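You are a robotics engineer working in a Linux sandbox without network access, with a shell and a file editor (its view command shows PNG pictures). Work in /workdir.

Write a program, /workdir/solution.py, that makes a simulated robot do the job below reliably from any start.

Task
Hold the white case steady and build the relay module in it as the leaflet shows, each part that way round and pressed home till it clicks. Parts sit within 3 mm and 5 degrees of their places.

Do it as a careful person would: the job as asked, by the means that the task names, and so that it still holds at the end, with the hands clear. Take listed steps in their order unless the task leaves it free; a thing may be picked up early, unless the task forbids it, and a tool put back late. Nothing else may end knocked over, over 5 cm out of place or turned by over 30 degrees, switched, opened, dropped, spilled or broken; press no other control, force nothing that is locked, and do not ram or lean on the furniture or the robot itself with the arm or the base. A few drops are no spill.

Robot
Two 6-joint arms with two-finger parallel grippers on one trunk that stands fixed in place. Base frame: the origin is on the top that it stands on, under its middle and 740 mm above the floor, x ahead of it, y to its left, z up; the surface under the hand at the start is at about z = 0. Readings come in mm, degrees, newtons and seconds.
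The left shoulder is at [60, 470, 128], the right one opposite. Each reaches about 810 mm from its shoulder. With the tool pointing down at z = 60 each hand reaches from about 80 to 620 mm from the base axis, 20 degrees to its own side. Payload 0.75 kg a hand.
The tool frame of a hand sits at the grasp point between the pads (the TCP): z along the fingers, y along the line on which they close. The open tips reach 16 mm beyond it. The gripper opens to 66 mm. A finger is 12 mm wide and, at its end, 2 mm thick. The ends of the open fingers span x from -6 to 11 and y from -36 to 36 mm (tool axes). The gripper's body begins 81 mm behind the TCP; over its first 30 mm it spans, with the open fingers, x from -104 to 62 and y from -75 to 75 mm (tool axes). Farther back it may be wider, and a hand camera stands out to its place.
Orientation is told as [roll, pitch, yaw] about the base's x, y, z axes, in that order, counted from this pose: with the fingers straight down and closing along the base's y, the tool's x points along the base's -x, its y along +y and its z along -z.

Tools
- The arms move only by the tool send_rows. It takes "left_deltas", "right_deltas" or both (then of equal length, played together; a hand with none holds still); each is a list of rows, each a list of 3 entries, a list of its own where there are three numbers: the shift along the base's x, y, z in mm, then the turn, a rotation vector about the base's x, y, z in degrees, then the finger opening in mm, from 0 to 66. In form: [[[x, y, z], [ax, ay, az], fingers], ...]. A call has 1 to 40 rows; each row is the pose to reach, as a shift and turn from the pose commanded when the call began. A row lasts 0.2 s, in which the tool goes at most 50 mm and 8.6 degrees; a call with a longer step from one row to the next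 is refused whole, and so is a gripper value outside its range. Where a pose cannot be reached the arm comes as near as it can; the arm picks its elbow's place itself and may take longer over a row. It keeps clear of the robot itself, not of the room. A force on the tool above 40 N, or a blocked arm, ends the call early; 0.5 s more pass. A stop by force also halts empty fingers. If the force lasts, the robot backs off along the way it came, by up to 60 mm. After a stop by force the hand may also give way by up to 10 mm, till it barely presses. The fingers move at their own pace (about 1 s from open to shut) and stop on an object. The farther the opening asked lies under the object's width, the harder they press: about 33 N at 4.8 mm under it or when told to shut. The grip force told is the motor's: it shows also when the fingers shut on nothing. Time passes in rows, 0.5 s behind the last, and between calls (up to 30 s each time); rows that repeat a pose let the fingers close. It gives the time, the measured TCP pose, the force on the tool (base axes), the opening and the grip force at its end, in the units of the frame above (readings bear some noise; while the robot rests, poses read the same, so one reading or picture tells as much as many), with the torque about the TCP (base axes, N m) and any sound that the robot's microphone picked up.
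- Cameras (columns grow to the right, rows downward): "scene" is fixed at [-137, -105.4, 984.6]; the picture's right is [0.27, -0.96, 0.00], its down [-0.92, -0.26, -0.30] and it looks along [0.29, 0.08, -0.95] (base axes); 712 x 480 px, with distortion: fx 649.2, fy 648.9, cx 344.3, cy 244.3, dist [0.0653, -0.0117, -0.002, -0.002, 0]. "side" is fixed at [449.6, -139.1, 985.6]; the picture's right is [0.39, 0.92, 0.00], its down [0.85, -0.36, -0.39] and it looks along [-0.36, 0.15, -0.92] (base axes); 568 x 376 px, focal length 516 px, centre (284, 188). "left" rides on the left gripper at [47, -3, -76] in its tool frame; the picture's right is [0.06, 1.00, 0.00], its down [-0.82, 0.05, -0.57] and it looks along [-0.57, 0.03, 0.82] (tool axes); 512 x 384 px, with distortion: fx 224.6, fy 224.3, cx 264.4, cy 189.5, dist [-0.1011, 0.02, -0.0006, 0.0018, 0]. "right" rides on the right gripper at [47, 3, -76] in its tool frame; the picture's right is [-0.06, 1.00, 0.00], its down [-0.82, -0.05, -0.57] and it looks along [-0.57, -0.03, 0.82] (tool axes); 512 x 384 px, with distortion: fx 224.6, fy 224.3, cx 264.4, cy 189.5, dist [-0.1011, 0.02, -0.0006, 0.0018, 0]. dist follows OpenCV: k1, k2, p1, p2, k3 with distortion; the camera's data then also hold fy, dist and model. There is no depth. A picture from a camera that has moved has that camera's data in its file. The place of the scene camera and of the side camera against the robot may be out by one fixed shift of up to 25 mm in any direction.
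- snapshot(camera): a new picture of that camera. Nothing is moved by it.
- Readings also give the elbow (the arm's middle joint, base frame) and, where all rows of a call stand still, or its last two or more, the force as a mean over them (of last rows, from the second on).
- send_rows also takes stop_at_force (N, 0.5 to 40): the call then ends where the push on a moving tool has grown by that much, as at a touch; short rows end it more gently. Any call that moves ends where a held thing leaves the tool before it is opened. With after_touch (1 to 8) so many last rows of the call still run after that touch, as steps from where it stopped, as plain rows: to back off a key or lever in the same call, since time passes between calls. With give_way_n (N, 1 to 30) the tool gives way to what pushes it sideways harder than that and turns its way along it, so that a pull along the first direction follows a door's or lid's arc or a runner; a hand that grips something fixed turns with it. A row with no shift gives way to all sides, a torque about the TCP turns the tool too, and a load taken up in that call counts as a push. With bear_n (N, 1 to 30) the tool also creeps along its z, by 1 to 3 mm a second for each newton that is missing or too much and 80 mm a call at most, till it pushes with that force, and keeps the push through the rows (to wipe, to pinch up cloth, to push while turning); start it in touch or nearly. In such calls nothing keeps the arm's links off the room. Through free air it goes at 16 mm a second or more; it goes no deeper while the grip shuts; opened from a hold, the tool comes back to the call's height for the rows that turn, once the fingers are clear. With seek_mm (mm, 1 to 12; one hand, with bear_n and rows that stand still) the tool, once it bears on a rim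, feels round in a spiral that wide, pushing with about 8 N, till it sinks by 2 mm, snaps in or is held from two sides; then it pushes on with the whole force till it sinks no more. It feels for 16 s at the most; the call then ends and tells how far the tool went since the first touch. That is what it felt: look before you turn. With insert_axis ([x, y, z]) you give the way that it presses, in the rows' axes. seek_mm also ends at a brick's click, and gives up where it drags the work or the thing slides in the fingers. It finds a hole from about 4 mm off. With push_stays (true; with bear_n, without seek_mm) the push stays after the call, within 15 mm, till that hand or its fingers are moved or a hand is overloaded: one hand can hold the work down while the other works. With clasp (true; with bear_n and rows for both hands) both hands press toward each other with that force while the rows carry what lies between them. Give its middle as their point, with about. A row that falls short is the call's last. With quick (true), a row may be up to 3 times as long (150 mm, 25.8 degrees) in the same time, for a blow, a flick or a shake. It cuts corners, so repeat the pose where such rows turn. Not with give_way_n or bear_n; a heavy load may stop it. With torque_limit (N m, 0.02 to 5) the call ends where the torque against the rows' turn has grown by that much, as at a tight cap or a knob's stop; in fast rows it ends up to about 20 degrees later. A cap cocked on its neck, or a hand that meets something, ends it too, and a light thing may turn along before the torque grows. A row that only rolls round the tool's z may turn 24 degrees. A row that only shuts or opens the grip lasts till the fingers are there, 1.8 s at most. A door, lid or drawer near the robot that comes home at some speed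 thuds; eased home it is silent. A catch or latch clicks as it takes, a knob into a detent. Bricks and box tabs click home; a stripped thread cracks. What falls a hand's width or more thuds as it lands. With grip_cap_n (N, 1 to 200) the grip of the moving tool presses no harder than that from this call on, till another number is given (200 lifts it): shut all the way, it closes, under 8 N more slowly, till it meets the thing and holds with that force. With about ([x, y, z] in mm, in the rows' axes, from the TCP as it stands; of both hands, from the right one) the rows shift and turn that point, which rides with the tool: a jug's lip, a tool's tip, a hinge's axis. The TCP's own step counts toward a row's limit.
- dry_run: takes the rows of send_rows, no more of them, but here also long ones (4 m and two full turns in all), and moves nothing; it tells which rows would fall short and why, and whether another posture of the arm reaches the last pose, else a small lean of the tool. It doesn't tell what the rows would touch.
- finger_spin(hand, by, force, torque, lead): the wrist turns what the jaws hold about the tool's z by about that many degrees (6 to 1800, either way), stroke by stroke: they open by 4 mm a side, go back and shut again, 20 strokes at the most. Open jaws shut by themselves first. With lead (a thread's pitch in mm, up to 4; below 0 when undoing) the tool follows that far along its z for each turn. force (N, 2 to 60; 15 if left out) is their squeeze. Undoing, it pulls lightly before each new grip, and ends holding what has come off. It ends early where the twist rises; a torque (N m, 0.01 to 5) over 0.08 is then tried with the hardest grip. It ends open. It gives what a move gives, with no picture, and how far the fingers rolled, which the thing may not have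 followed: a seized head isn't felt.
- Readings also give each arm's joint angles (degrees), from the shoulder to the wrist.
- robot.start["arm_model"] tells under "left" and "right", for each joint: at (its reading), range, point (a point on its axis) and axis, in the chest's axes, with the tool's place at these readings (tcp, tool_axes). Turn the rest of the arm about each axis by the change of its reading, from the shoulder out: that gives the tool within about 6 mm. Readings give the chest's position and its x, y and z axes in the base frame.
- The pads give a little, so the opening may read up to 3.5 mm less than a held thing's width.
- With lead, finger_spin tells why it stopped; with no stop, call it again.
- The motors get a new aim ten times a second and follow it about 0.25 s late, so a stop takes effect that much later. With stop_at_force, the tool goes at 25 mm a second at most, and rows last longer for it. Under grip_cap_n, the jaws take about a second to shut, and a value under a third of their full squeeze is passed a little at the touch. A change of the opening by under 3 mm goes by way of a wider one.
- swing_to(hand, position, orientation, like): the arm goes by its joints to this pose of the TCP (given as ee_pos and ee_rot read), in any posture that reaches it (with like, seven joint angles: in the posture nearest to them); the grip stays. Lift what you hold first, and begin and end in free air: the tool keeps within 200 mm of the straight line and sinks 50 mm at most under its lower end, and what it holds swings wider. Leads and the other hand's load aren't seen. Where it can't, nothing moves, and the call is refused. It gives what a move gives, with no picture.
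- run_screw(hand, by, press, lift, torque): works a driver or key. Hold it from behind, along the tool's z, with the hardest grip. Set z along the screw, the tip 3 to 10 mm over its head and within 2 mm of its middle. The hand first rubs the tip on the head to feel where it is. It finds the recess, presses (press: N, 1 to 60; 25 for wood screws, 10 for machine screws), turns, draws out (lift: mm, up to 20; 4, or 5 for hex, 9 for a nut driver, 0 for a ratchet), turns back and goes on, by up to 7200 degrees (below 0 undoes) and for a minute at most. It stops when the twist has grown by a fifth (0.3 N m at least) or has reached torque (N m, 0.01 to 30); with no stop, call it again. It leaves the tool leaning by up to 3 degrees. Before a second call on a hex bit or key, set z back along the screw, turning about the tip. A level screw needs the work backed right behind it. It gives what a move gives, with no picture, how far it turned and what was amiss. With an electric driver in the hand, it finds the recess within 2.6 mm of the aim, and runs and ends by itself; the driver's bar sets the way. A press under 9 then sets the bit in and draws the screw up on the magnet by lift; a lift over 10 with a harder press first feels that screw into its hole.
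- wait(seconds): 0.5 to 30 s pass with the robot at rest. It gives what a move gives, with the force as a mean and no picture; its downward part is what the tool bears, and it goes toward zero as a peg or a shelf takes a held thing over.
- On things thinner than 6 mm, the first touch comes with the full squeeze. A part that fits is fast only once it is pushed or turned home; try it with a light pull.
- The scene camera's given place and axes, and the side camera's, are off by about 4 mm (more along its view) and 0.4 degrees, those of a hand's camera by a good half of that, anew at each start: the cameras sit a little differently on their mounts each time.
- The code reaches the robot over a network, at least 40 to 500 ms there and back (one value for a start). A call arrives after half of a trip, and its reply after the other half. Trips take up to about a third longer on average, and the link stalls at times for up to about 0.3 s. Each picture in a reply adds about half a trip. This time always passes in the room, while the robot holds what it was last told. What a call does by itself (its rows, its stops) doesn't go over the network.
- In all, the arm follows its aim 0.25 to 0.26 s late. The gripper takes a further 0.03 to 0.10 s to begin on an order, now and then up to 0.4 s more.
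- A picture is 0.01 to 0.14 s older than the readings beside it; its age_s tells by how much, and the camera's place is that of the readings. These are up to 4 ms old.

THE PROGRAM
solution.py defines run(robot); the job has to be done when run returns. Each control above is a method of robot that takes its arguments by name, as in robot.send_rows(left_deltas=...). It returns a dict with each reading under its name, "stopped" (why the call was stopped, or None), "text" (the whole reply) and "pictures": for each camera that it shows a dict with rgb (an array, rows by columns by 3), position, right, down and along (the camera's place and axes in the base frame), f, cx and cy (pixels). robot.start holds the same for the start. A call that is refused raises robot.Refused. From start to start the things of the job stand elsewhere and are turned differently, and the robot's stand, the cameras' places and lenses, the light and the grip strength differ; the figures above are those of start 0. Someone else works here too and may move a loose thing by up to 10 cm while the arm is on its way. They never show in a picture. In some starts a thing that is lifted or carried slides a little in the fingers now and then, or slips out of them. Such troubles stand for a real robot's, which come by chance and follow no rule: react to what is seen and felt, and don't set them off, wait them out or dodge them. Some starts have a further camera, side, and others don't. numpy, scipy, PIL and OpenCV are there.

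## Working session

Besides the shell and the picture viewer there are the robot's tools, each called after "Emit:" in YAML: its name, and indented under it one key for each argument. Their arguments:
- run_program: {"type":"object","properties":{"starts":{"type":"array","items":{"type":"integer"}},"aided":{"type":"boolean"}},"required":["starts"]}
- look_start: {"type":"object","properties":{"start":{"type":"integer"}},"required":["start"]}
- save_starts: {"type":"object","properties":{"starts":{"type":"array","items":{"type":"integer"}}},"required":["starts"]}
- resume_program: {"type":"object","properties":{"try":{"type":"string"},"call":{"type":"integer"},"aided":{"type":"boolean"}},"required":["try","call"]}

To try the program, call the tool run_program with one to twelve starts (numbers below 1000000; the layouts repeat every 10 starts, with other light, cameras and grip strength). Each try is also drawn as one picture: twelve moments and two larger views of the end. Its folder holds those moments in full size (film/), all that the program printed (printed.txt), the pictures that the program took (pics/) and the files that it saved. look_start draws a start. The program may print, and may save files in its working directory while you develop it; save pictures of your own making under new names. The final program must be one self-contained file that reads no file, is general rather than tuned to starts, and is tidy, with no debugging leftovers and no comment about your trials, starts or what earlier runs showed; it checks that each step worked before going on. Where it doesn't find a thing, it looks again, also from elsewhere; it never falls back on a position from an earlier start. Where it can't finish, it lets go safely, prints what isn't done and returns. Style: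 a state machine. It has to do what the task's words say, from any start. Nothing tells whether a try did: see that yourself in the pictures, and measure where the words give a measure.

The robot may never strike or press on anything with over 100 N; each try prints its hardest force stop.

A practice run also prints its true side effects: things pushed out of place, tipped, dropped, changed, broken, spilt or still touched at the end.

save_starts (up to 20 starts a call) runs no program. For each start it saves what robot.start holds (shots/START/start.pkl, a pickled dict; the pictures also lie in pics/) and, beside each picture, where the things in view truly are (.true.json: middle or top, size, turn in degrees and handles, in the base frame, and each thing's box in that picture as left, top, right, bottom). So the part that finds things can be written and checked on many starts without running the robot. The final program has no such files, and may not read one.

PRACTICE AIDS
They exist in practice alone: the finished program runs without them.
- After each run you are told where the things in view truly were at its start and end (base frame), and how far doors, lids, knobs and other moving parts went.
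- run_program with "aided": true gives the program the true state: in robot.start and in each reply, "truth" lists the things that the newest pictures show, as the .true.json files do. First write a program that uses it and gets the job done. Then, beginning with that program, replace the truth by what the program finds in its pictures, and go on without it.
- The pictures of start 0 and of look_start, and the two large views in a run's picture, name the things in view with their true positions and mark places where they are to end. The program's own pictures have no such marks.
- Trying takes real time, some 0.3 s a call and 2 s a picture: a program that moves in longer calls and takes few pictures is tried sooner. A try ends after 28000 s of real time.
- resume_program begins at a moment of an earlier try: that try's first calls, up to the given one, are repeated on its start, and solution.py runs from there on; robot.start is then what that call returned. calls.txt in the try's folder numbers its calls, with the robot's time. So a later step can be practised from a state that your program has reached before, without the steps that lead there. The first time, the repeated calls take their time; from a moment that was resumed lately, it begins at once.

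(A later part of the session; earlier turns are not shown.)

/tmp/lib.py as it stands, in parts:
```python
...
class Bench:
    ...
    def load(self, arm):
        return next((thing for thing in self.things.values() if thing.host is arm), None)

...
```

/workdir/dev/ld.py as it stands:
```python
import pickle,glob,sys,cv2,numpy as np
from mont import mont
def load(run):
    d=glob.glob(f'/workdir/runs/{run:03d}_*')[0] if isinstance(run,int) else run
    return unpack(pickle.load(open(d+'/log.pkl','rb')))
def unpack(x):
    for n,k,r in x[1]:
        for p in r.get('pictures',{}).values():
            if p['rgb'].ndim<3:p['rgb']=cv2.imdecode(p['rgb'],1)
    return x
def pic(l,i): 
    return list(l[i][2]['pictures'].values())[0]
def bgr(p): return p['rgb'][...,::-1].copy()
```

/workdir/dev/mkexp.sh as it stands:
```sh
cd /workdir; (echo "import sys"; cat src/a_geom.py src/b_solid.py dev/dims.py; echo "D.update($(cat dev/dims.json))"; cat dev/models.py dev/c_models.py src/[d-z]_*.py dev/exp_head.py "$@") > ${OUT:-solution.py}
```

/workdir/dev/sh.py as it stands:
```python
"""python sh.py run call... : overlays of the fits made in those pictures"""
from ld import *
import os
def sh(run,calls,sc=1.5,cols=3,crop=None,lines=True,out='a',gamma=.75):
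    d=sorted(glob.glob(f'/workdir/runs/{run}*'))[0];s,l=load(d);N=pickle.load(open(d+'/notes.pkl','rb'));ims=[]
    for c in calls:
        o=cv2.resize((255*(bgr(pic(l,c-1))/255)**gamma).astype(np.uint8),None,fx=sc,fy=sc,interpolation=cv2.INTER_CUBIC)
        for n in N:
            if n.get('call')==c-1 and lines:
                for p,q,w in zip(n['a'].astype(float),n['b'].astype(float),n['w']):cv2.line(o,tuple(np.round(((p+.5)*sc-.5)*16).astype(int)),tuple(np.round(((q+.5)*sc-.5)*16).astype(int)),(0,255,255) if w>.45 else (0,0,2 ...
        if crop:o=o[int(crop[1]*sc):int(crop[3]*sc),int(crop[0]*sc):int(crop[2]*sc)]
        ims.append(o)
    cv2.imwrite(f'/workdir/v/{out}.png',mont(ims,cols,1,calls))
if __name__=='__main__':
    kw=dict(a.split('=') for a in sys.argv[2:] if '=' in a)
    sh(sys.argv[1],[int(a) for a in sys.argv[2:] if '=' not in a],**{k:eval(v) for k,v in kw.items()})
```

View /workdir/start0/pics/000_scene.png

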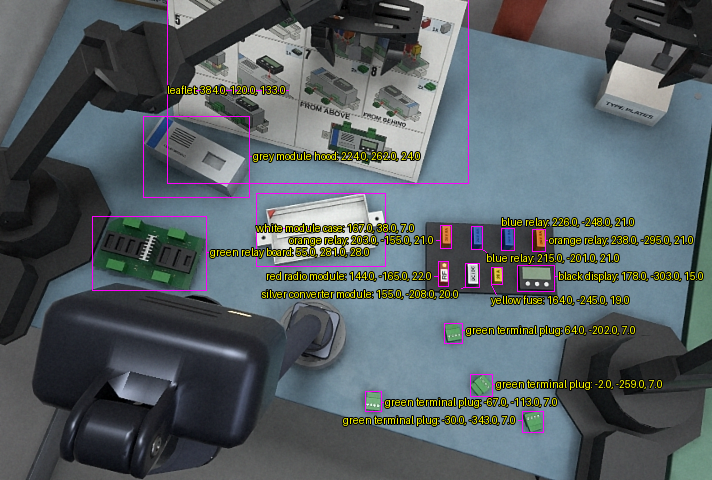

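```bash
cd /workdir; ls runs/027_start22 | head -40; ls runs/027_start22/film; grep -v '^   ' runs/027_start22/trace.txt | cut -c1-200 | head -150; cat runs/030_start22/printed.txt | cut -c1-400 | head -40
```

```text
calls.txt
ck_105.pkl
ck_109.pkl
ck_113.pkl
ck_124.pkl
ck_132.pkl
ck_136.pkl
ck_140.pkl
ck_150.pkl
ck_157.pkl
ck_161.pkl
ck_165.pkl
ck_177.pkl
ck_187.pkl
ck_191.pkl
ck_195.pkl
ck_206.pkl
ck_214.pkl
ck_218.pkl
ck_222.pkl
ck_232.pkl
ck_24.pkl
ck_242.pkl
ck_246.pkl
ck_250.pkl
ck_259.pkl
ck_267.pkl
ck_271.pkl
ck_275.pkl
ck_286.pkl
ck_301.pkl
ck_310.pkl
ck_313.pkl
ck_317.pkl
ck_33.pkl
ck_332.pkl
ck_343.pkl
ck_351.pkl
ck_354.pkl
ck_358.pkl
00_0s.png
01_37s.png
02_74s.png
03_109s.png
04_152s.png
05_219s.png
06_273s.png
07_377s.png
08_527s.png
09_698s.png
10_743s.png
11_828s.png
CK 8 (8) FIND board 8s
 chart [-0.4 -0.2 -0.1  1.2  3.1  1.  -0.   0.   0.5  1.3  1.8 -2.5] [-12.8  12.5  -2.5] [('tray', 244, -286, -126), ('case', 175, 24, -56), ('board', 41, 282, -119), ('hood', 217, 276, -70), ('leafle
CK 24 (24) CHOOSE board 84s
  plan 13 take 13 board y-90p-36 hold 16 y180p-40 x 98
CK 24 (24) HOLD board 84s
CK 33 (33) PICK board 93s
CK 49 (49) ALIGN board 117s
  offset 53 15.1 [2.7 0.  0. ] [ 0.1 -0.2  0.3]
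  offset 57 10.0 [ 0.5 -3.1  0. ] [-0.1 -0.3 -0.2]
  offset 61 9.0 [1.7 2.5 0. ] [-0.3 -0.   0.4]
  offset 64 9.2 [0.1 2.8 0. ] [-0.2 -0.2 -0.6]
  offset 68 8.4 [-0.5  0.1  0. ] [0.1 0.4 0. ]
CK 68 (68) PRESS board 140s
  offset 70 6.2 [2.1 0.5 0. ] [ 0.9 -1.5 -0.7]
  ! 71 ['the left tool went since the first touch: [1.7, 5.2, -5.8]', 'heard: snap', 'stopped in row 3 (left hand): it sank and bears again, or is held from two sides; the commanded pose is now the me
  offset 72 0.9 [-1.9  4.3  0. ] [-0.5 -0.4 -1.3]
CK 72 (72) RELEASE board 148s
CK 76 (76) CHOOSE orange relay 1 152s
  plan 13 take 15 orange relay 1 y180p-12 hold 14 y180p34 x -102
CK 76 (76) HOLD orange relay 1 153s
CK 89 (89) PICK orange relay 1 164s
CK 99 (99) ALIGN orange relay 1 180s
  offset 103 15.4 [ 0.8 -0.3  0. ] [-0.1  0.1  0.3]
  offset 105 7.9 [0.1 0.2 0. ] [0.2 0.2 0.1]
CK 105 (105) PRESS orange relay 1 191s
  offset 107 2.3 [-0.7 -0.3  0. ] [0.6 0.  0.2]
  ! 108 ['heard: snap']
  offset 109 -0.9 [-0.3 -0.2  0. ] [ 0.8 -0.1  0.6]
CK 109 (109) RELEASE orange relay 1 198s
CK 113 (113) CHOOSE blue relay 1 204s
  plan 13 take 15 blue relay 1 y180p-12 hold 14 y180p34 x -102
CK 113 (113) HOLD blue relay 1 204s
CK 113 (113) PICK blue relay 1 204s
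CK 124 (124) ALIGN blue relay 1 225s
  offset 128 14.3 [-0.  -0.7  0. ] [0.2 0.1 0.1]
  offset 132 8.3 [-0.3  0.   0. ] [-0.3  0.1  0. ]
CK 132 (132) PRESS blue relay 1 240s
  offset 134 0.9 [ 0.2 -0.3  0. ] [ 0.5 -0.   0.5]
  ! 135 ['heard: snap']
  offset 136 -0.9 [ 0.3 -0.2  0. ] [ 1.  -0.4  0.9]
CK 136 (136) RELEASE blue relay 1 249s
CK 140 (140) CHOOSE blue relay 2 255s
  plan 14 take 16 blue relay 2 y180p-6 hold 14 y180p34 x -102
CK 140 (140) HOLD blue relay 2 255s
CK 140 (140) PICK blue relay 2 255s
CK 150 (150) ALIGN blue relay 2 276s
  offset 154 15.9 [ 0.4 -0.3  0. ] [0.2 0.2 0.1]
  offset 157 7.8 [ 0.2 -0.6  0. ] [-0.  -0.3  0.1]
CK 157 (157) PRESS blue relay 2 290s
  offset 159 3.6 [-0.1  0.5  0. ] [ 0.5 -0.1  0.3]
  ! 160 ['the right tool went since the first touch: [-0.3, 0.1, -3.5]', 'heard: snap', 'stopped in row 3 (right hand): it sank and bears again, or is held from two sides; the commanded pose is now th
  offset 161 -0.1 [0.1 0.5 0. ] [ 0.4 -0.5  0.3]
CK 161 (161) RELEASE blue relay 2 301s
CK 165 (165) CHOOSE orange relay 2 306s
  plan 14 take 16 orange relay 2 y0p-0 hold 14 y180p34 x -102
CK 165 (165) HOLD orange relay 2 306s
CK 165 (165) PICK orange relay 2 306s
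CK 177 (177) ALIGN orange relay 2 334s
  offset 181 14.5 [-1.  -0.6  0. ] [-0.1  0.2  0.4]
  offset 185 9.2 [-1.1  0.1  0. ] [-0.1  0.6 -0.3]
  offset 187 8.6 [-0.4 -0.1  0. ] [-0.1  0.4 -0.2]
CK 187 (187) PRESS orange relay 2 353s
  offset 189 2.9 [0.  0.6 0. ] [0.4 0.1 0. ]
  ! 190 ['heard: snap']
  offset 191 4.3 [1.8 0.1 0. ] [ 0.3 -5.4 -0. ]
CK 191 (191) RELEASE orange relay 2 359s
CK 195 (195) CHOOSE converter 366s
  plan 14 take 16 converter y180p-0 hold 14 y180p34 x -102
CK 195 (195) HOLD converter 366s
CK 195 (195) PICK converter 366s
CK 206 (206) ALIGN converter 387s
  offset 210 11.9 [1.3 0.2 0. ] [-0.2 -0.1  0. ]
  offset 214 6.1 [-0.4 -0.2  0. ] [ 0.1 -0.2  0.3]
CK 214 (214) PRESS converter 403s
  offset 216 2.3 [-0.8  0.   0. ] [ 0.5  0.1 -0.2]
  ! 217 ['heard: snap']
  offset 218 -0.9 [-0.4 -0.1  0. ] [ 0.3 -0.  -0.1]
CK 218 (218) RELEASE converter 411s
CK 222 (222) CHOOSE fuse 418s
  plan 14 take 16 fuse y180p-0 hold 14 y180p34 x -102
CK 222 (222) HOLD fuse 418s
CK 222 (222) PICK fuse 418s
CK 232 (232) ALIGN fuse 439s
  offset 236 15.2 [-1.   0.1  0. ] [ 0.1 -0.2  0.1]
  offset 240 7.2 [-0.3 -0.7  0. ] [ 0.2 -0.3  0.1]
  offset 242 7.8 [ 0.2 -0.   0. ] [ 0.3 -0.2  0.1]
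CK 242 (242) PRESS fuse 457s
  offset 244 2.7 [-0.8  0.1  0. ] [0.4 0.5 0.1]
  ! 245 ['heard: snap']
  offset 246 -0.8 [-0.4 -0.2  0. ] [0.2 0.3 0.2]
CK 246 (246) RELEASE fuse 464s
CK 250 (250) CHOOSE radio 471s
  plan 14 take 16 radio y180p-0 hold 14 y180p34 x -102
CK 250 (250) HOLD radio 471s
CK 250 (250) PICK radio 471s
CK 259 (259) ALIGN radio 491s
  offset 263 14.2 [ 0.7 -0.   0. ] [ 0.1 -0.1  0.3]
  offset 267 8.0 [ 0.2 -0.4  0. ] [-0.1 -0.2  0.4]
CK 267 (267) PRESS radio 509s
  offset 269 2.4 [-0.1  0.6  0. ] [0.1 0.2 0.2]
  ! 270 ['heard: snap']
  offset 271 -1.4 [0.2 0.3 0. ] [ 0.2 -0.   0.2]
CK 271 (271) RELEASE radio 517s
CK 275 (275) CHOOSE hood 525s
  plan 16 take 16 hood y180p-0 hold 16 y180p-40 x 98
CK 275 (275) HOLD hood 525s
CK 286 (286) PICK hood 539s
CK 301 (301) ALIGN hood 583s
  offset 306 45.6 [0.1 0.2 0. ] [ 0.2 -0.2  0.1]
  offset 310 38.5 [-0. -0.  0.] [-0.1  0.1 -0. ]
CK 310 (310) PRESS hood 610s
  ! 312 ['heard: snap']
  offset 313 -0.6 [-1.3 -0.3  0. ] [0.  0.2 0.1]
CK 313 (313) RELEASE hood 619s
CK 317 (317) CHOOSE display 626s
  plan 16 take 16 display y180p-0 hold 16 y0p-45 x -99
CK 317 (317) HOLD display 626s
CK 332 (332) PICK display 640s
CK 343 (343) ALIGN display 658s
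  offset 347 16.4 [-0.5 -0.1  0. ] [ 0.1 -0.4  0.1]
  offset 351 8.9 [-0.1 -0.2  0. ] [ 0.1 -0.7  0.3]
CK 351 (351) PRESS display 673s
  ! 353 ['heard: snap']
  offset 354 -0.0 [-2.   0.2  0. ] [0.4 0.4 0.1]
CK 354 (354) RELEASE display 681s
CK 358 (358) CHOOSE front plug 1 688s
  plan 10 take 10 plug 1 y-90p-6 hold 16 y-120p-44 x -31
CK 358 (358) HOLD front plug 1 688s
HOLD: no free way for the left arm
CK 361 (361) RECOVER front plug 1 694s
CK 366 (366) CHOOSE front plug 1 698s
  plan 10 take 10 plug 1 y-90p-6 hold 16 y-120p-44 x -31
CK 366 (366) HOLD front plug 1 699s
CK 367 (367) PICK front plug 1 704s
CK 376 (376) BRACE front plug 1 716s
CK 386 (386) ALIGN front plug 1 737s
  offset 390 16.2 [ 0.9  0.  -2.9] [-0.2 -0.2  0.1]
  offset 394 10.8 [ 0.5  0.  -0.1] [-0.1  0.  -0.4]
CK 394 (394) PRESS front plug 1 764s
  ! 397 ['heard: snap']
  offset 399 0.6 [0.2 0.  0.8] [ 0.3 -0.3 -0. ]
CK 399 (399) RELEASE front plug 1 775s
CK 402 (402) CHOOSE front plug 2 781s
  plan 16 take 16 plug 2 y-90p-0 hold 16 y-90p-44 x 37
CK 402 (402) HOLD front plug 2 782s
CK 405 (405) PICK front plug 2 789s
CK 414 (414) BRACE front plug 2 800s
CK 424 (424) ALIGN front plug 2 821s
  offset 428 15.7 [-0.5  0.  -0.2] [-0.  -0.1  0. ]
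  offset 432 11.9 [ 0.8  0.  -1.5] [-0.1  0.2  0.3]
>start left #1 sup 0.69 case [194.6  20.4  -0.2] -54.9 tilt 1.9 tip [-11.6 -50.6  12.9] F [-1.  -1.1 -2.3] | right #2 sup 0.84 case [194.2  21.1  -0.4] -55.1 tilt 0.4 tip [-36.5  64.3  21.5] F [-0.1 -1.  -0.7] gap (np.float64(11.600002721939447), array([-0.5,  0. , -0.1])) 12 0
>slid left #5 sup 0.70 case [192.9  16.9   1.5] -53.8 tilt 1.1 tip [-13.6 -46.7  12.3] F [-0.1 -0.3 -2.2] | right #6 sup 0.87 case [192.3  19.7  -0.7] -54.1 tilt 0.2 tip [-33.9  61.2  20.5] F [ 6.4 21.3  0.1] gap (np.float64(8.358868656840585), array([ 2. ,  0. , -1.1])) 12 0
>F1.5 left #8 sup 0.71 case [192.4  16.7   1.4] -53.5 tilt 1.0 tip [-13.1 -43.7  14.1] F [-3.4 -1.3 -2.5] | right #9 sup 0.88 case [191.8  19.2  -0.6] -53.6 tilt 0.1 tip [-34.5  60.5  20.5] F [ 5.5 12.5 -3. ] gap (np.float64(7.653147142346015), array([ 1.3,  0. , -1.1])) 12 0
  ! 10 ['stopped in row 3 (left hand): the arm was blocked (hand on something outside); the commanded pose is now the measured one']
>F3 left #11 sup 0.68 case [188.5  15.6   0.8] -50.7 tilt 0.6 tip [-10.1 -33.4  15.6] F [ 0.7  3.1 -0.7] | right #12 sup 0.54 case [191.7  21.8  -0.7] -50.5 tilt 0.9 tip [-33.9  55.9  19.5] F [1.6 8.6 0.9] gap (np.float64(2.9631360773941395), array([ 1.6,  0. , -2. ])) 12 0
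>relaxed left #15 sup 0.68 case [188.4  15.5   0.7] -50.7 tilt 0.6 tip [-10.3 -33.3  15.3] F [  0.3 -13.5   1. ] | right #16 sup 0.54 case [191.6  21.8  -0.9] -50.6 tilt 0.8 tip [-33.9  56.   19.6] F [ 1.1  4.6 -0.5] gap (np.float64(3.020511216644067), array([ 1.7,  0. , -1.9])) 12 0
real 18s cpu 3s
```

```bash
cd /workdir/dev; OUT=/tmp/lib.py sh mkexp.sh; grep -n "" ../runs/027_start26/trace.txt | grep -v "   see" | sed -n 1,75p | cut -c1-170; python sh.py 027_start26 230 sc=1.5 cols=1
```

```text
1:   rate 8 scene leaflet q 0.89 sup 1.00 at [458. -26.  11.] -97 tilt 1.4
2:   rate 8 side leaflet q 0.66 sup 0.81 at [456. -29.   3.] -99 tilt 2.8
3:   rate 8 side leaflet q 0.25 sup 0.34 at [478. 107.   2.] -122 tilt 5.8
4:   rate 8 side leaflet q 0.21 sup 0.29 at [549.  62.  11.] -53 tilt 0.7
5:CK 8 (8) FIND board 8s
6:   rate 10 scene tray q 0.79 sup 0.89 at [ 251. -249.    6.] -88 tilt 2.2
7:   rate 10 side tray q 0.75 sup 0.90 at [ 244. -251.    1.] -88 tilt 0.0
8:   rate 12 right tray q 0.66 sup 0.83 at [ 242. -242.    2.] -90 tilt 3.2
9:   rate 12 scene case q 0.63 sup 0.71 at [189.  26.  -2.] -67 tilt 4.3
10:   rate 12 side case q 0.79 sup 0.90 at [190.  29.  -2.] -66 tilt 1.2
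11:   rate 12 side case q 0.21 sup 0.28 at [238. 320.   3.] 56 tilt 1.4
12:   rate 12 side case q 0.15 sup 0.22 at [200. 267.   5.] 48 tilt 2.5
13:   rate 14 left case q 0.72 sup 0.82 at [181.   6.  -0.] -65 tilt 3.4
14:   rate 14 scene board q 0.67 sup 0.85 at [-20. 220.  25.] -110 tilt 1.3
15:   rate 14 scene board q 0.51 sup 0.66 at [-19. 222.  17.] 71 tilt 0.6
16:   rate 14 side board q 0.58 sup 0.77 at [-16. 228.  12.] -110 tilt 1.1
17:   rate 14 side board q 0.53 sup 0.68 at [-17. 224.  13.] 67 tilt 2.0
18:   rate 16 left board q 0.63 sup 0.83 at [-25. 220.  11.] -109 tilt 1.7
19:   rate 16 left board q 0.39 sup 0.61 at [-25. 220.  12.] 72 tilt 1.8
20:   rate 16 scene hood q 0.82 sup 0.96 at [190. 253.  -0.] -121 tilt 3.2
21:   rate 16 side hood q 0.22 sup 0.29 at [163. 268.  -4.] -95 tilt 1.3
22:   rate 16 side hood q 0.20 sup 0.28 at [173. 284. -10.] -92 tilt 2.2
23:   rate 16 side hood q 0.26 sup 0.43 at [122. 163.   5.] 47 tilt 2.9
24:   rate 16 side hood q 0.20 sup 0.34 at [87. 44. -3.] -67 tilt 0.2
25:   rate 16 side hood q 0.17 sup 0.32 at [ 3. -2.  1.] 28 tilt 5.8
26:   rate 18 left hood q 0.86 sup 0.98 at [189. 256.  -3.] -121 tilt 1.5
27:   rate 18 left hood q 0.44 sup 0.59 at [155. 201.  -3.] 60 tilt 1.1
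28:   rate 18 scene plug 1 q 0.75 sup 0.87 at [ -53. -250.    0.] 79 tilt 0.3
29:   rate 18 scene plug 1 q 0.78 sup 0.90 at [  -3. -305.    0.] 84 tilt 0.2
30:   rate 18 scene plug 1 q 0.66 sup 0.80 at [  -4. -306.    1.] -101 tilt 0.4
31:   rate 18 scene plug 1 q 0.73 sup 0.85 at [  33. -231.    0.] -59 tilt 0.3
32:   rate 18 scene plug 1 q 0.66 sup 0.82 at [  78. -130.    0.] -94 tilt 0.9
33:   rate 18 scene plug 1 q 0.63 sup 0.78 at [  78. -130.    0.] 88 tilt 0.2
34:   rate 18 scene plug 1 q 0.45 sup 0.55 at [  30. -231.   -1.] 89 tilt 0.2
35:   rate 18 scene plug 1 q 0.42 sup 0.60 at [ -56. -250.   -0.] -4 tilt 0.3
36:   rate 18 scene plug 1 q 0.56 sup 0.71 at [  -0. -307.    0.] -172 tilt 0.2
37:   rate 18 scene plug 1 q 0.37 sup 0.46 at [  -4. -306.   -0.] 21 tilt 0.3
38:   rate 18 scene plug 1 q 0.51 sup 0.67 at [  29. -234.   -1.] -165 tilt 0.6
39:   rate 18 side plug 1 q 0.81 sup 0.90 at [ -54. -251.   -1.] 79 tilt 0.2
40:   rate 18 side plug 1 q 0.53 sup 0.62 at [ -52. -251.   -1.] -97 tilt 1.0
41:   rate 18 side plug 1 q 0.50 sup 0.58 at [ -53. -252.   -0.] 161 tilt 0.9
42:   rate 18 side plug 1 q 0.61 sup 0.69 at [  79. -132.    0.] -108 tilt 0.4
43:   rate 18 side plug 1 q 0.40 sup 0.49 at [ -51. -251.   -0.] -30 tilt 0.4
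44:   rate 18 side plug 1 q 0.53 sup 0.65 at [  75. -130.   -2.] 113 tilt 0.3
45:   rate 18 side plug 1 q 0.65 sup 0.78 at [  78. -133.   -0.] 27 tilt 0.2
46:   rate 18 side plug 1 q 0.51 sup 0.62 at [  -2. -308.   -0.] 143 tilt 0.1
47:   rate 18 side plug 1 q 0.57 sup 0.70 at [  -2. -309.   -0.] 23 tilt 0.6
48:   rate 18 side plug 1 q 0.40 sup 0.50 at [  -1. -306.   -1.] -41 tilt 0.2
49:   rate 18 side plug 1 q 0.46 sup 0.58 at [  77. -132.    2.] -45 tilt 0.7
50:   rate 20 right plug 1 q 0.72 sup 0.80 at [  45. -239.    2.] -56 tilt 2.6
51:   rate 20 right plug 1 q 0.47 sup 0.60 at [  11. -311.   -3.] -94 tilt 2.0
52:   rate 20 right plug 1 q 0.64 sup 0.73 at [  10. -311.    6.] 88 tilt 1.1
53:   rate 20 right plug 1 q 0.38 sup 0.48 at [ -40. -257.    2.] -103 tilt 0.6
54:   rate 20 right plug 1 q 0.26 sup 0.36 at [ -39. -259.   -2.] 53 tilt 0.1
55:   rate 20 right plug 1 q 0.00 sup 0.00 at [   4. -167.    0.] 31 tilt 0.0
56:   rate 22 right plug 3 q 0.00 sup 0.01 at [ -3. -74.   0.] 77 tilt 0.0
57:   rate 22 right plug 3 q 0.00 sup 0.00 at [ 172. -103.    0.] -2 tilt 0.0
58:   rate 22 right plug 3 q 0.00 sup 0.00 at [ 173. -105.    0.] -91 tilt 0.0
59:   rate 22 right plug 3 q 0.00 sup 0.00 at [ 174. -105.    0.] 93 tilt 0.0
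60:   rate 24 left plug 3 q 0.00 sup 0.00 at [109. -68.  -0.] -175 tilt 0.0
61:   rate 24 left plug 3 q 0.00 sup 0.00 at [109. -65.   0.] -2 tilt 0.0
62:   rate 24 left plug 3 q 0.00 sup 0.00 at [301. -37.  -0.] 175 tilt 0.0
63:   rate 24 left plug 3 q 0.00 sup 0.00 at [307. -35.   7.] -101 tilt 0.0
64:   rate 26 right plug 3 q 0.82 sup 0.91 at [  83. -134.    2.] -93 tilt 0.6
65:   rate 26 right plug 3 q 0.45 sup 0.52 at [  83. -135.    5.] 87 tilt 1.3
66:   rate 26 right plug 3 q 0.22 sup 0.28 at [  82. -129.   -1.] -53 tilt 0.3
67:   rate 26 right plug 3 q 0.03 sup 0.05 at [134. -69.  -0.] 51 tilt 0.0
68:   rate 28 left plug 4 q 0.00 sup 0.00 at [293. 180.  -0.] -165 tilt 0.0
69:   rate 28 left plug 4 q 0.00 sup 0.00 at [293. 181.  -0.] 17 tilt 0.0
70:   rate 28 left plug 4 q 0.00 sup 0.00 at [296. 179.  -0.] 135 tilt 0.0
71:   rate 30 right plug 4 q 0.00 sup 0.00 at [ 136. -210.    6.] 64 tilt 0.2
72:   rate 30 right plug 4 q 0.00 sup 0.00 at [ 137. -207.    6.] -30 tilt 0.2
73:   rate 30 right plug 4 q 0.00 sup 0.00 at [ 137. -215.    0.] 151 tilt 0.0
74:   rate 32 left plug 4 q 0.04 sup 0.07 at [280. 354.  -0.] 45 tilt 0.0
75:   rate 32 left plug 4 q 0.00 sup 0.00 at [281. 357.   0.] 139 tilt 0.0
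```

View /workdir/v/a.png

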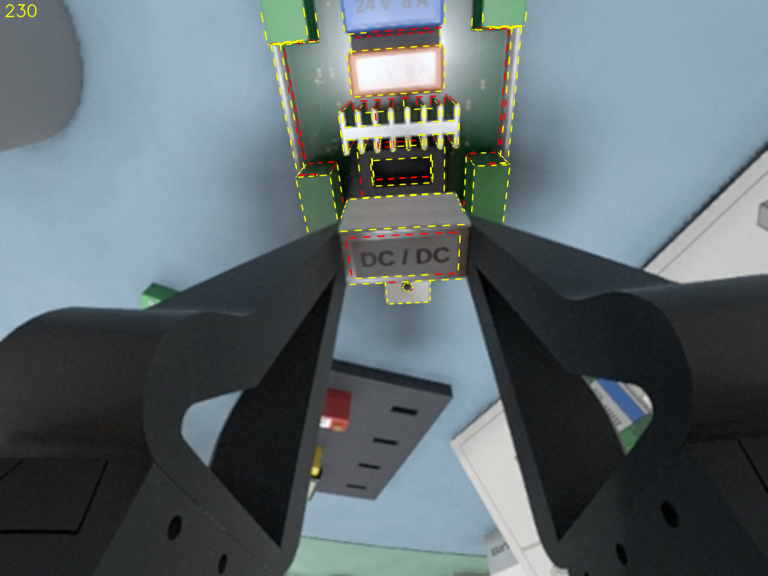

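```bash
cd /workdir/dev; python sh.py 027_start26 20 22 24 26 sc=1 cols=2 out="'b'"; ls ../runs/027_start26/pics | head; cat ../runs/027_start26/printed.txt | tail -30 | cut -c1-300
```

```text
000_left.json
000_left.png
000_right.json
000_right.png
000_scene.json
000_scene.png
000_side.json
000_side.png
003_left.json
003_left.png
ALIGN: the case is not where it was
ALIGN: the case is not where it was
ALIGN: the case is not where it was
ALIGN: the case is not where it was
ALIGN: the case is not where it was
ALIGN: the case is not where it was
ALIGN: the case is not where it was
ALIGN: the case is not where it was
Not done: converter, fuse, radio, hood, display, front plug 1, front plug 2, back plug 1, back plug 2
real 737s cpu 88s
```

View /workdir/v/b.png

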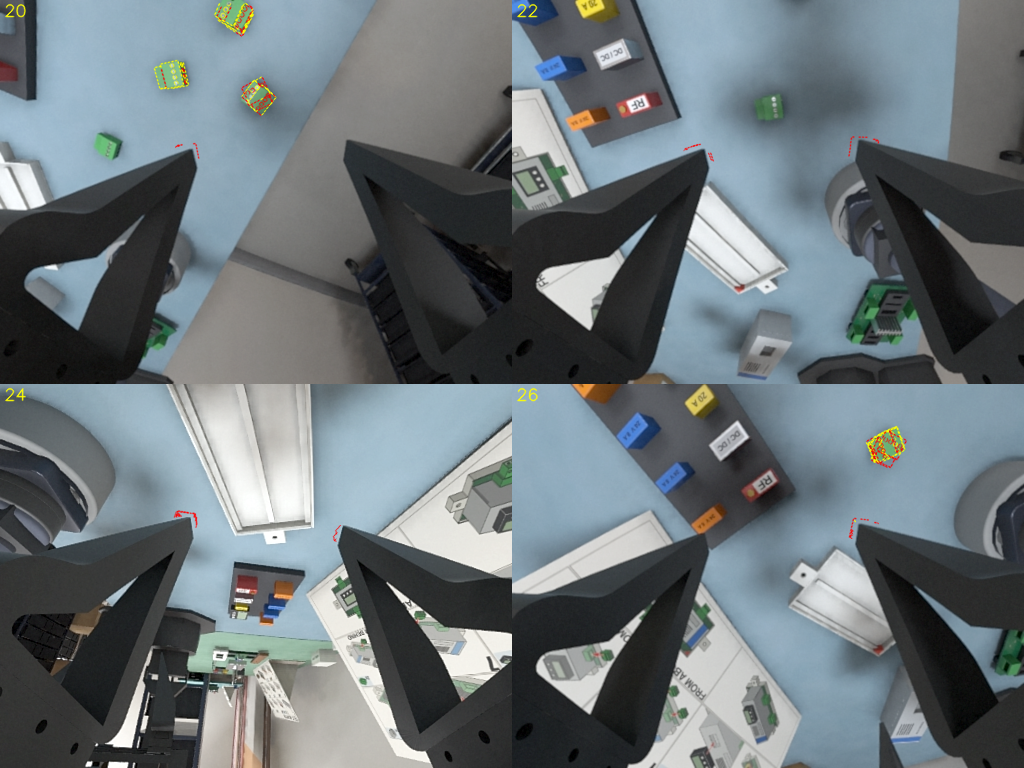

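```bash
cd /workdir; cat > dev/stats.py <<'E'
"""support statistics from notes: python stats.py runs..."""
import pickle,glob,sys,collections,numpy as np
S=collections.defaultdict(list)
for r in sys.argv[1:]:
    for d in glob.glob(f'/workdir/runs/{r}*'):
        try:N=pickle.load(open(d+'/notes.pkl','rb'))
        except Exception:continue
        for n in N:
            if n['held']:S[n['kind']].append(n['support'])
for k,v in S.items():print(k,len(v),np.percentile(v,[0,10,50,90]).round(2))
E
python dev/stats.py 027; for s in 22 26 28; do grep -B3 "CHOOSE" runs/027_start$s/trace.txt | grep "see" | cut -c1-120 | head -30; done; sed -n 1,200p runs/027_start28/trace.txt | grep -v "^   " | cut -c1-220 | head -60
```

```text
board 26 [0.2  0.22 0.72 0.78]
orange 35 [0.4  0.72 0.83 0.92]
blue 35 [0.17 0.64 0.81 0.94]
converter 20 [0.47 0.58 0.7  0.76]
fuse 12 [0.77 0.8  0.83 0.91]
radio 11 [0.68 0.71 0.78 0.83]
hood 11 [0.89 0.9  0.92 0.95]
display 10 [0.77 0.82 0.87 0.89]
plug 20 [0.68 0.77 0.81 0.85]
   see 76 case sup 0.74 n 557 [-2.   4.6  0.3 -0.  -0.4 -1.3] tilt 0.7 z -0.4
   see 76 board sup 0.76 n 436 [-0.   0.2  0.4 -0.2 -0.  -0.1] tilt 0.6 z 7.9
   see 113 case sup 0.85 n 310 [ 0.3 -0.   0.1  0.4  0.1 -0. ] tilt 0.7 z -0.7
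   see 113 orange relay 1 sup 0.98 n 46 [ 0.1 -0.3  0.1 -0.   0.3  0. ] tilt 1.0 z 12.5
   see 140 case sup 0.75 n 419 [ 0.4 -0.2  0.3  0.2  0.   0. ] tilt 0.6 z -0.7
   see 140 blue relay 1 sup 0.92 n 46 [ 0.5 -0.5  0.1  0.1  0.9  0.2] tilt 1.4 z 12.3
   see 165 case sup 0.77 n 538 [ 0.1 -0.2  0.3  0.1  0.2 -0. ] tilt 0.4 z -1.0
   see 165 blue relay 2 sup 0.98 n 46 [0.2 0.1 0.4 0.1 0.3 0. ] tilt 0.6 z 12.0
   see 195 case sup 0.77 n 636 [-0.  -0.2  0.5 -0.1  0.4  0. ] tilt 0.9 z -0.7
   see 195 orange relay 2 sup 0.72 n 36 [ 0.5  0.1  1.2  0.1 -0.1  0.1] tilt 0.8 z 13.0
   see 222 case sup 0.79 n 713 [-0.1 -0.2  0.3  0.  -0.1  0. ] tilt 0.5 z -0.7
   see 222 converter sup 0.78 n 68 [-0.1 -0.3 -0.2  0.   0.1 -0. ] tilt 0.6 z 11.3
   see 250 case sup 0.83 n 678 [ 0.1  0.2 -0.2  0.1 -0.1  0.1] tilt 0.8 z -0.7
   see 250 fuse sup 0.94 n 34 [ 0.2 -0.   0.6 -0.1 -0.4 -0. ] tilt 0.6 z 11.6
   see 275 case sup 0.77 n 772 [ 0.8 -0.   0.4  0.1 -0.3  0. ] tilt 0.6 z -0.4
   see 275 radio sup 0.81 n 66 [ 0.3 -0.3  0.2  0.1 -0.1  0.1] tilt 0.6 z 11.6
   see 317 case sup 0.87 n 399 [-0.1  0.5 -0.5  0.3 -0.1  0. ] tilt 1.5 z -0.6
   see 317 hood sup 0.95 n 235 [-0.  -0.1 -0.  -0.2 -0.1  0. ] tilt 1.3 z 9.0
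   see 358 case sup 0.85 n 665 [-0.5  0.5  0.2  0.3 -1.  -0.1] tilt 0.5 z 0.6
   see 358 display sup 0.95 n 112 [-0.5  0.1 -1.  -0.1  0.1  0.1] tilt 0.4 z 50.5
   see 402 case sup 0.85 n 266 [ 0.2 -0.3  1.  -0.2  0.2 -0. ] tilt 0.3 z 0.4
   see 402 plug 1 sup 0.94 n 54 [-0.2 -0.1 -0.3  0.2 -0.  -0.1] tilt 0.1 z 15.9
   see 442 case sup 0.84 n 400 [0.  0.2 0.2 0.1 0.1 0. ] tilt 0.1 z -0.3
   see 442 plug 2 sup 0.93 n 54 [-0.2 -0.3 -0.2  0.2 -0.  -0.2] tilt 0.2 z 15.0
   see 449 plug 3 sup 0.04 n 88 [-0.3 -1.7  0.4 -0.   0.1  0.3] tilt 0.5 z 0.5
   see 464 case sup 0.76 n 181 [-0.8  0.7  1.4  0.5  1.2 -0.1] tilt 1.2 z 1.6
   see 84 case sup 0.80 n 665 [-0.7 -0.4  1.3  0.3 -0.2 -0.6] tilt 0.2 z 0.0
   see 84 board sup 0.82 n 515 [ 0.  -0.2  0.4  0.  -0.2 -0. ] tilt 0.4 z 8.5
   see 135 case sup 0.79 n 196 [ 0.1 -0.6  0.   0.5 -0.  -0.1] tilt 0.6 z -0.7
   see 135 orange relay 1 sup 0.90 n 46 [ 0.1 -0.5  0.   0.2  0.4  0.5] tilt 1.0 z 12.1
   see 159 case sup 0.76 n 298 [ 0.4 -0.8 -0.4  0.6  0.  -0.4] tilt 0.6 z -0.7
   see 159 blue relay 1 sup 0.96 n 46 [ 0.1 -0.3  0.5  0.3  0.2  0.5] tilt 0.9 z 12.6
   see 188 case sup 0.82 n 438 [-0.1 -0.   0.3  0.3 -0.1 -0.1] tilt 0.5 z -0.5
   see 188 blue relay 2 sup 0.98 n 46 [-0.1 -0.4  0.3  0.  -0.2  0.3] tilt 0.4 z 12.4
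   see 217 case sup 0.84 n 576 [ 0.1 -0.7 -0.6  0.  -0.4  0.1] tilt 0.6 z -1.2
   see 217 orange relay 2 sup 0.86 n 41 [ 0.1 -0.1  0.3  0.1  0.4  0.2] tilt 0.7 z 11.6
   see 98 case sup 0.77 n 784 [ 0.4 -2.4 -3.8 -0.5 -2.2  0.8] tilt 1.5 z 0.7
   see 98 board sup 0.78 n 630 [ 0.  -0.1  0.3  0.1  0.  -0. ] tilt 1.5 z 9.0
   see 139 case sup 0.80 n 231 [-0.2  0.1 -0.7  0.5  0.2 -0.4] tilt 0.7 z -1.3
   see 139 orange relay 1 sup 0.94 n 46 [-0.1 -0.3 -0.5  0.   0.4  0.1] tilt 1.0 z 11.0
   see 170 case sup 0.79 n 325 [ 0.4  0.2 -0.7  0.2 -0.1  0. ] tilt 0.4 z -2.1
   see 170 blue relay 1 sup 0.97 n 46 [ 0.1 -0.2  0.1  0.1  0.1  0.2] tilt 0.5 z 10.3
   see 203 case sup 0.81 n 539 [0.7 0.7 0.6 0.3 0.1 0. ] tilt 0.6 z -0.6
   see 203 blue relay 2 sup 0.99 n 46 [-0.2 -0.3 -0.4 -0.   0.2  0.1] tilt 0.5 z 11.3
   see 227 case sup 0.85 n 571 [ 0.6  0.3  0.3  0.1 -0.1 -0. ] tilt 0.6 z -1.1
   see 227 orange relay 2 sup 0.84 n 41 [-0.4  0.3  0.7 -0.   0.1  0.2] tilt 0.5 z 11.9
   see 251 case sup 0.77 n 736 [ 0.3  0.1  0.2  0.2 -0.1  0.1] tilt 0.3 z -1.5
   see 251 converter sup 0.76 n 71 [-0.2  0.4 -0.4 -0.   0.1  0. ] tilt 0.2 z 10.7
   see 281 case sup 0.82 n 678 [ 0.7 -0.1  0.1  0.1  0.   0.1] tilt 0.1 z -1.9
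   see 281 fuse sup 0.91 n 34 [-0.1 -0.   0.3 -0.   0.1  0.1] tilt 0.1 z 10.8
   see 313 case sup 0.80 n 729 [0.7 0.2 0.2 0.1 0.2 0.1] tilt 0.3 z -2.1
   see 313 radio sup 0.92 n 66 [ 0.5  0.1 -0.  -0.1  0.1  0.1] tilt 0.5 z 10.1
   see 359 case sup 0.87 n 381 [-0.4  0.6 -0.8 -0.  -0.6 -0. ] tilt 0.1 z -1.5
   see 359 hood sup 0.97 n 214 [-0.1 -0.  -0.2 -0.1  0.1  0. ] tilt 0.1 z 7.9
   see 395 case sup 0.85 n 666 [-0.3  0.1  0.1  0.2 -1.2  0. ] tilt 0.2 z -0.6
   see 395 display sup 0.98 n 114 [-0.6  0.1 -0.9  0.   0.1  0.2] tilt 0.1 z 49.2
CK 8 (8) FIND board 8s
 chart [ 0.2  0.3  0.2  0.4  1.   3.2 -0.3  0.1  0.3 -0.2  2.1 -0.6] [ -6.  -13.1  -7.5] [('tray', 229, -249, -87), ('case', 165, -6, -90), ('board', 52, 296, -71), ('hood', 187, 268, -103), ('leaflet', 477, 9, -79), ('p
CK 22 (22) CHOOSE board 81s
  plan 12 take 14 board y90p-30 hold 14 y0p28 x 101
CK 22 (22) HOLD board 81s
CK 29 (29) PICK board 90s
CK 44 (44) ALIGN board 116s
ALIGN: no free way for the left arm
CK 44 (44) RECOVER board 118s
CK 47 (47) CHOOSE board 124s
  plan 12 take 14 board y90p-30 hold 14 y0p28 x 101
CK 47 (47) FIND board 124s
 chart [ 0.2  0.4  0.2  0.3  0.8  3.2 -0.1  0.1  0.3 -0.5  2.3 -0.6] [ -5.  -13.8  -7.7] [('tray', 230, -250, -87), ('case', 167, -7, -91), ('board', 51, 280, -67), ('hood', 189, 267, -103), ('leaflet', 479, 8, -79), ('p
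CK 56 (56) CHOOSE board 141s
  plan 12 take 14 board y90p-30 hold 14 y0p28 x 101
CK 56 (56) HOLD board 141s
CK 68 (68) PICK board 152s
CK 82 (82) ALIGN board 171s
  offset 86 9.3 [ 2.2 -1.8  0. ] [-0.2  0.4 -0.2]
  offset 90 9.5 [ 0.2 -0.6  0. ] [-0.3 -0.7  0.3]
CK 90 (90) PRESS board 186s
  offset 92 -1.4 [-0.6 -6.9  0. ] [-2.2 -1.3  1.7]
  ! 93 ['heard: snap']
  offset 94 -3.4 [-0.4 -9.9  0. ] [-4.4 -1.8  2.8]
CK 94 (94) RELEASE board 193s
CK 98 (98) CHOOSE orange relay 1 199s
  plan 12 take 14 orange relay 1 y180p-30 hold 15 y180p22 x -101
CK 98 (98) HOLD orange relay 1 199s
CK 111 (111) PICK orange relay 1 214s
CK 125 (125) ALIGN orange relay 1 235s
  offset 129 14.1 [-1.3 -0.2  0. ] [-0.3  0.  -0.2]
  offset 131 9.0 [-0.2 -0.1  0. ] [ 0.2  0.2 -0.2]
CK 131 (131) PRESS orange relay 1 245s
  offset 133 4.0 [-1.1 -1.1  0. ] [0.1 0.5 0.2]
  ! 134 ['the right tool went since the first touch: [-0.4, 0.2, -5.2]', 'heard: snap', 'stopped in row 3 (right hand): it sank and bears again, or is held from two sides; the commanded pose is now the measured one']
  offset 135 -1.1 [-1.1 -0.3  0. ] [ 0.2 -0.1  0.5]
CK 135 (135) RELEASE orange relay 1 252s
CK 139 (139) CHOOSE blue relay 1 257s
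  plan 13 take 14 blue relay 1 y180p-24 hold 15 y180p22 x -101
CK 139 (139) HOLD blue relay 1 257s
CK 139 (139) PICK blue relay 1 257s
CK 150 (150) ALIGN blue relay 1 276s
  offset 154 13.9 [ 2.  -0.5  0. ] [ 0.1 -0.3  0.1]
  offset 158 8.1 [-0.4 -1.2  0. ] [0.1 0.3 0.7]
  offset 162 7.5 [-0.3 -0.1  0. ] [-0.1  0.2 -0.5]
CK 162 (162) PRESS blue relay 1 292s
  offset 164 3.7 [-0.8 -0.9  0. ] [0.  0.2 0.6]
  ! 165 ['the right tool went since the first touch: [0.1, 0.5, -5.5]', 'heard: snap', 'stopped in row 3 (right hand): it sank and bears again, or is held from two sides; the commanded pose is now the measured one']
  offset 166 -0.8 [-0.8 -0.2  0. ] [0.1 0.  0.7]
CK 166 (166) RELEASE blue relay 1 302s
CK 170 (170) CHOOSE blue relay 2 307s
  plan 13 take 15 blue relay 2 y180p-18 hold 15 y180p22 x -101
CK 170 (170) HOLD blue relay 2 308s
CK 170 (170) PICK blue relay 2 308s
CK 181 (181) ALIGN blue relay 2 327s
  offset 185 14.9 [0.6 1.  0. ] [-0.1  0.3 -0.2]
  offset 189 7.7 [ 1.4 -0.7  0. ] [-0.4 -0.4  0.1]
  offset 193 8.5 [-0.1 -1.1  0. ] [-0.4 -0.  -0.5]
  offset 195 8.7 [-0.1 -0.7  0. ] [-0.5  0.  -0.4]
CK 195 (195) PRESS blue relay 2 348s
```

```bash
cd /workdir; for s in 22 26 28; do echo == $s; awk '/^   see/ {for(i=1;i<=NF;i++) if($i=="sup" && $(i+1)<0.55) print}' runs/027_start$s/trace.txt | cut -c1-130 | head -14; done; grep -v "^   " runs/027_start28/trace.txt | tail -42 | cut -c1-250
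```

```text
== 22
   see 49 board sup 0.21 n 440 [ 0.3 -0.6  0.  -1.3 -0.5 -0.3] tilt 1.2 z 55.1
   see 49 board sup 0.24 n 469 [ 0.4  0.1 -1.4 -8.9  0.   0.1] tilt 8.8 z 53.8
   see 51 board sup 0.23 n 443 [-0.2  0.  -0.   0.  -0.  -0.1] tilt 0.4 z 62.2
   see 68 case sup 0.47 n 99 [ 1.1 -2.3 -0.1  0.1  0.3  0.9] tilt 0.8 z -0.9
   see 72 board sup 0.40 n 393 [-0.2 -0.4  0.  -0.1  0.1  0.1] tilt 3.9 z 7.6
   see 72 case sup 0.42 n 177 [-0.2  2.  -1.  -0.  -0.1 -1.3] tilt 0.6 z -1.7
   see 126 blue relay 1 sup 0.17 n 40 [ 0.  0. -0.  0. -0.  0.] tilt 0.5 z 59.7
   see 191 orange relay 2 sup 0.40 n 16 [ 0.1  0.   0.   0.   0.  -0. ] tilt 0.3 z 11.2
   see 306 case sup 0.00 n 0 [-0. -0. -0.  0. -0.  0.] tilt 1.2 z -0.1
   see 310 case sup 0.00 n 0 [-0. -0. -0. -0. -0.  0.] tilt 1.2 z -0.1
   see 449 plug 3 sup 0.04 n 88 [-0.2 -1.8  0.2 -0.   0.   0.2] tilt 0.6 z 0.4
   see 449 plug 3 sup 0.04 n 88 [-0.3 -1.7  0.4 -0.   0.1  0.3] tilt 0.5 z 0.5
   see 517 case sup 0.51 n 155 [-1.6  1.8  0.2 -0.   0.   3.4] tilt 0.3 z -0.5
== 26
   see 80 case sup 0.54 n 179 [-0.3 -2.3 -1.   0.1  0.3  0.5] tilt 0.2 z -1.2
== 28
   see 44 board sup 0.20 n 469 [-0.   0.  -2.  -0.5 -0.2  0. ] tilt 1.8 z 53.6
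   see 44 board sup 0.20 n 482 [ 0.2 -0.4 -2.6  1.4  0.3 -0.3] tilt 1.9 z 52.9
   see 94 board sup 0.46 n 494 [-0.   0.3  0.2  0.2 -0.1 -0.1] tilt 4.5 z 9.3
   see 94 case sup 0.28 n 176 [-1.3  1.6  1.1 -0.   0.2  0.1] tilt 1.0 z 5.7
   see 238 converter sup 0.47 n 66 [ 0.  0. -0. -0. -0. -0.] tilt 0.5 z 60.3
   see 344 case sup 0.00 n 0 [ 0.  0. -0. -0.  0.  0.] tilt 0.5 z -0.7
   see 348 case sup 0.00 n 0 [ 0. -0. -0. -0. -0. -0.] tilt 0.5 z -0.7
   see 352 case sup 0.00 n 0 [ 0. -0. -0. -0.  0.  0.] tilt 0.5 z -0.7
  offset 386 17.0 [ 0.5 -0.5  0. ] [-0.3 -0.2 -0.3]
  offset 388 10.1 [-0.5 -0.3  0. ] [-0.2 -0.1 -0.3]
CK 388 (388) PRESS display 746s
  ! 390 ['heard: snap']
  offset 391 0.1 [-2.3  0.4  0. ] [0.5 0.4 0.1]
CK 391 (391) RELEASE display 754s
CK 395 (395) CHOOSE front plug 1 764s
  plan 8 take 9 plug 1 y90p-6 hold 15 y60p24 x -33
CK 395 (395) HOLD front plug 1 764s
CK 399 (399) PICK front plug 1 771s
CK 410 (410) BRACE front plug 1 785s
CK 420 (420) ALIGN front plug 1 802s
  ! 421 ['right hand out of reach, approached as far as the arm can: row 13 (row 13: the arm would meet the other arm; short by 10.0 mm and 1.0 degrees)']
ALIGN: the right arm was held up: out of reach
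CK 421 (421) RECOVER front plug 1 810s
CK 421 (421) CHOOSE front plug 1 810s
  plan 8 take 9 plug 1 y90p-6 hold 15 y60p24 x -33
CK 421 (421) HOLD front plug 1 810s
  ! 423 ['left hand out of reach, approached as far as the arm can: row 2 (row 2: the arm would meet the other arm; short by 10.0 mm and 1.0 degrees)']
HOLD: the left arm was held up: out of reach
CK 423 (423) RECOVER front plug 1 815s
  ! 425 ['left hand out of reach, approached as far as the arm can: row 1 (row 1: the arm would meet the other arm; short by 5.0 mm and 1.0 degrees)']
RECOVER: the left arm was held up: out of reach
CK 425 (425) RECOVER front plug 1 818s
  ! 427 ['left hand out of reach, approached as far as the arm can: row 1 (row 1: the arm would meet the other arm; short by 6.0 mm and 1.0 degrees)']
RECOVER: the left arm was held up: out of reach
CK 427 (427) RECOVER front plug 1 820s
  ! 429 ['left hand out of reach, approached as far as the arm can: row 1 (row 1: the arm would meet the other arm; short by 6.0 mm and 1.0 degrees)']
RECOVER: the left arm was held up: out of reach
CK 429 (429) RECOVER front plug 1 822s
  ! 431 ['left hand out of reach, approached as far as the arm can: row 1 (row 1: the arm would meet the other arm; short by 6.0 mm and 1.0 degrees)']
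RECOVER: the left arm was held up: out of reach
CK 431 (431) RECOVER front plug 1 824s
  ! 433 ['left hand out of reach, approached as far as the arm can: row 1 (row 1: the arm would meet the other arm; short by 5.0 mm and 1.0 degrees)']
RECOVER: the left arm was held up: out of reach
CK 433 (433) RECOVER front plug 1 826s
  ! 435 ['left hand out of reach, approached as far as the arm can: row 1 (row 1: the arm would meet the other arm; short by 5.0 mm and 1.0 degrees)']
RECOVER: the left arm was held up: out of reach
CK 435 (435) FINISH front plug 1 828s
 chart [ 0.2  0.6 -0.1  0.2  0.8  3.4 -0.5  0.1  0.4 -0.1  2.4 -1.4] [ -4.8 -15.   -7.3] [('tray', 230, -251, -87), ('case', 166, -5, -90), ('leaflet', 479, 7, -79), ('plug 2', 71, -179, -123), ('plug 3', -4, -292, 77), ('plug 4', 10, -224, 80)]
Not done: front plug 1, front plug 2, back plug 1, back plug 2
real 838s cpu 64s
```

```bash
cd /workdir; grep -A14 "see 49 board" runs/027_start22/trace.txt | head -24 | cut -c1-130; echo; grep -B4 -A8 "see 126 blue" runs/027_start22/trace.txt | head -16| cut -c1-130; cd dev; python sh.py 027_start22 49 51 124 126 sc=1.2 cols=2; sed -n 42,52p ../runs/027_start22/calls.txt | cut -c1-200
```

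```text
   see 49 board sup 0.21 n 440 [ 0.3 -0.6  0.  -1.3 -0.5 -0.3] tilt 1.2 z 55.1
   see 49 board sup 0.24 n 469 [ 0.4  0.1 -1.4 -8.9  0.   0.1] tilt 8.8 z 53.8
CK 49 (49) ALIGN board 117s
   see 51 board sup 0.23 n 443 [-0.2  0.  -0.   0.  -0.  -0.1] tilt 0.4 z 62.2
   see 51 board sup 0.73 n 419 [-0.4  1.1 -1.7 13.3 -1.   0.5] tilt 13.5 z 60.9
   see 53 board sup 0.71 n 405 [-0.  -0.   0.1 -0.1 -0.   0. ] tilt 0.7 z 22.6
   see 53 case sup 0.58 n 54 [-0.8  0.6  0.2  0.   0.   0. ] tilt 0.6 z -0.3
  offset 53 15.1 [2.7 0.  0. ] [ 0.1 -0.2  0.3]
   see 57 board sup 0.73 n 401 [-0.1 -0.1  0.1 -0.1  0.1  0. ] tilt 0.4 z 17.6
   see 57 case sup 0.59 n 83 [ 0.3  2.4  0.1 -0.2  0.2 -0.2] tilt 0.4 z -0.4
  offset 57 10.0 [ 0.5 -3.1  0. ] [-0.1 -0.3 -0.2]
   see 61 board sup 0.72 n 401 [-0.1 -0.1  0.1 -0.1  0.1 -0. ] tilt 0.3 z 16.8
   see 61 case sup 0.61 n 100 [-0.9 -1.8  0.1  0.2 -0.2 -0.1] tilt 0.6 z -0.3
  offset 61 9.0 [1.7 2.5 0. ] [-0.3 -0.   0.4]
   see 64 board sup 0.71 n 401 [-0.1 -0.1  0.1 -0.1  0.1  0. ] tilt 0.3 z 16.6
   see 64 case sup 0.59 n 93 [ 0.2 -2.8 -0.4  0.1  0.2  0.6] tilt 0.7 z -0.7

   see 117 tray sup 0.71 n 223 [-0.7 -0.3 -2.  -1.1  0.5  0.1] tilt 0.9 z -1.3
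   see 117 blue relay 1 sup 0.97 n 38 [-0.1 -0.2 -0.1 -0.   0.  -0. ] tilt 0.8 z 3.7
   see 124 blue relay 1 sup 0.95 n 40 [-0.4 -0.  -0.1 -0.   0.5  0. ] tilt 0.3 z 51.1
CK 124 (124) ALIGN blue relay 1 225s
   see 126 blue relay 1 sup 0.17 n 40 [ 0.  0. -0.  0. -0.  0.] tilt 0.5 z 59.7
   see 126 blue relay 1 sup 0.90 n 42 [-0.9  0.1 -5.1  0.  -0.2  0. ] tilt 0.3 z 54.7
   rate 126 right case q 0.66 sup 0.81 at [174.  28.  -1.] -58 tilt 0.6
   see 128 blue relay 1 sup 0.75 n 42 [ 0.1 -0.  -0.1 -0.  -0.1 -0. ] tilt 0.6 z 26.2
   see 128 case sup 0.75 n 326 [-0.2  0.1 -0.2 -0.  -0.   0.1] tilt 0.6 z -0.8
  offset 128 14.3 [-0.  -0.7  0. ] [0.2 0.1 0.1]
   see 132 blue relay 1 sup 0.72 n 42 [ 0.1 -0.  -0.1 -0.  -0.  -0. ] tilt 0.8 z 20.1
   see 132 case sup 0.76 n 318 [ 0.1 -0.1 -0.2  0.  -0.  -0. ] tilt 0.5 z -1.0
  offset 132 8.3 [-0.3  0.   0. ] [-0.3  0.1  0. ]
CK 132 (132) PRESS blue relay 1 240s
42 88.8 s send_rows
43 89.7 s send_rows
44 91.5 s send_rows
45 92.5 s send_rows
46 93.5 s send_rows
47 95.3 s send_rows
48 96.9 s send_rows
49 97.0 s snapshot
50 100.4 s send_rows
51 100.5 s snapshot
52 102.6 s send_rows
```

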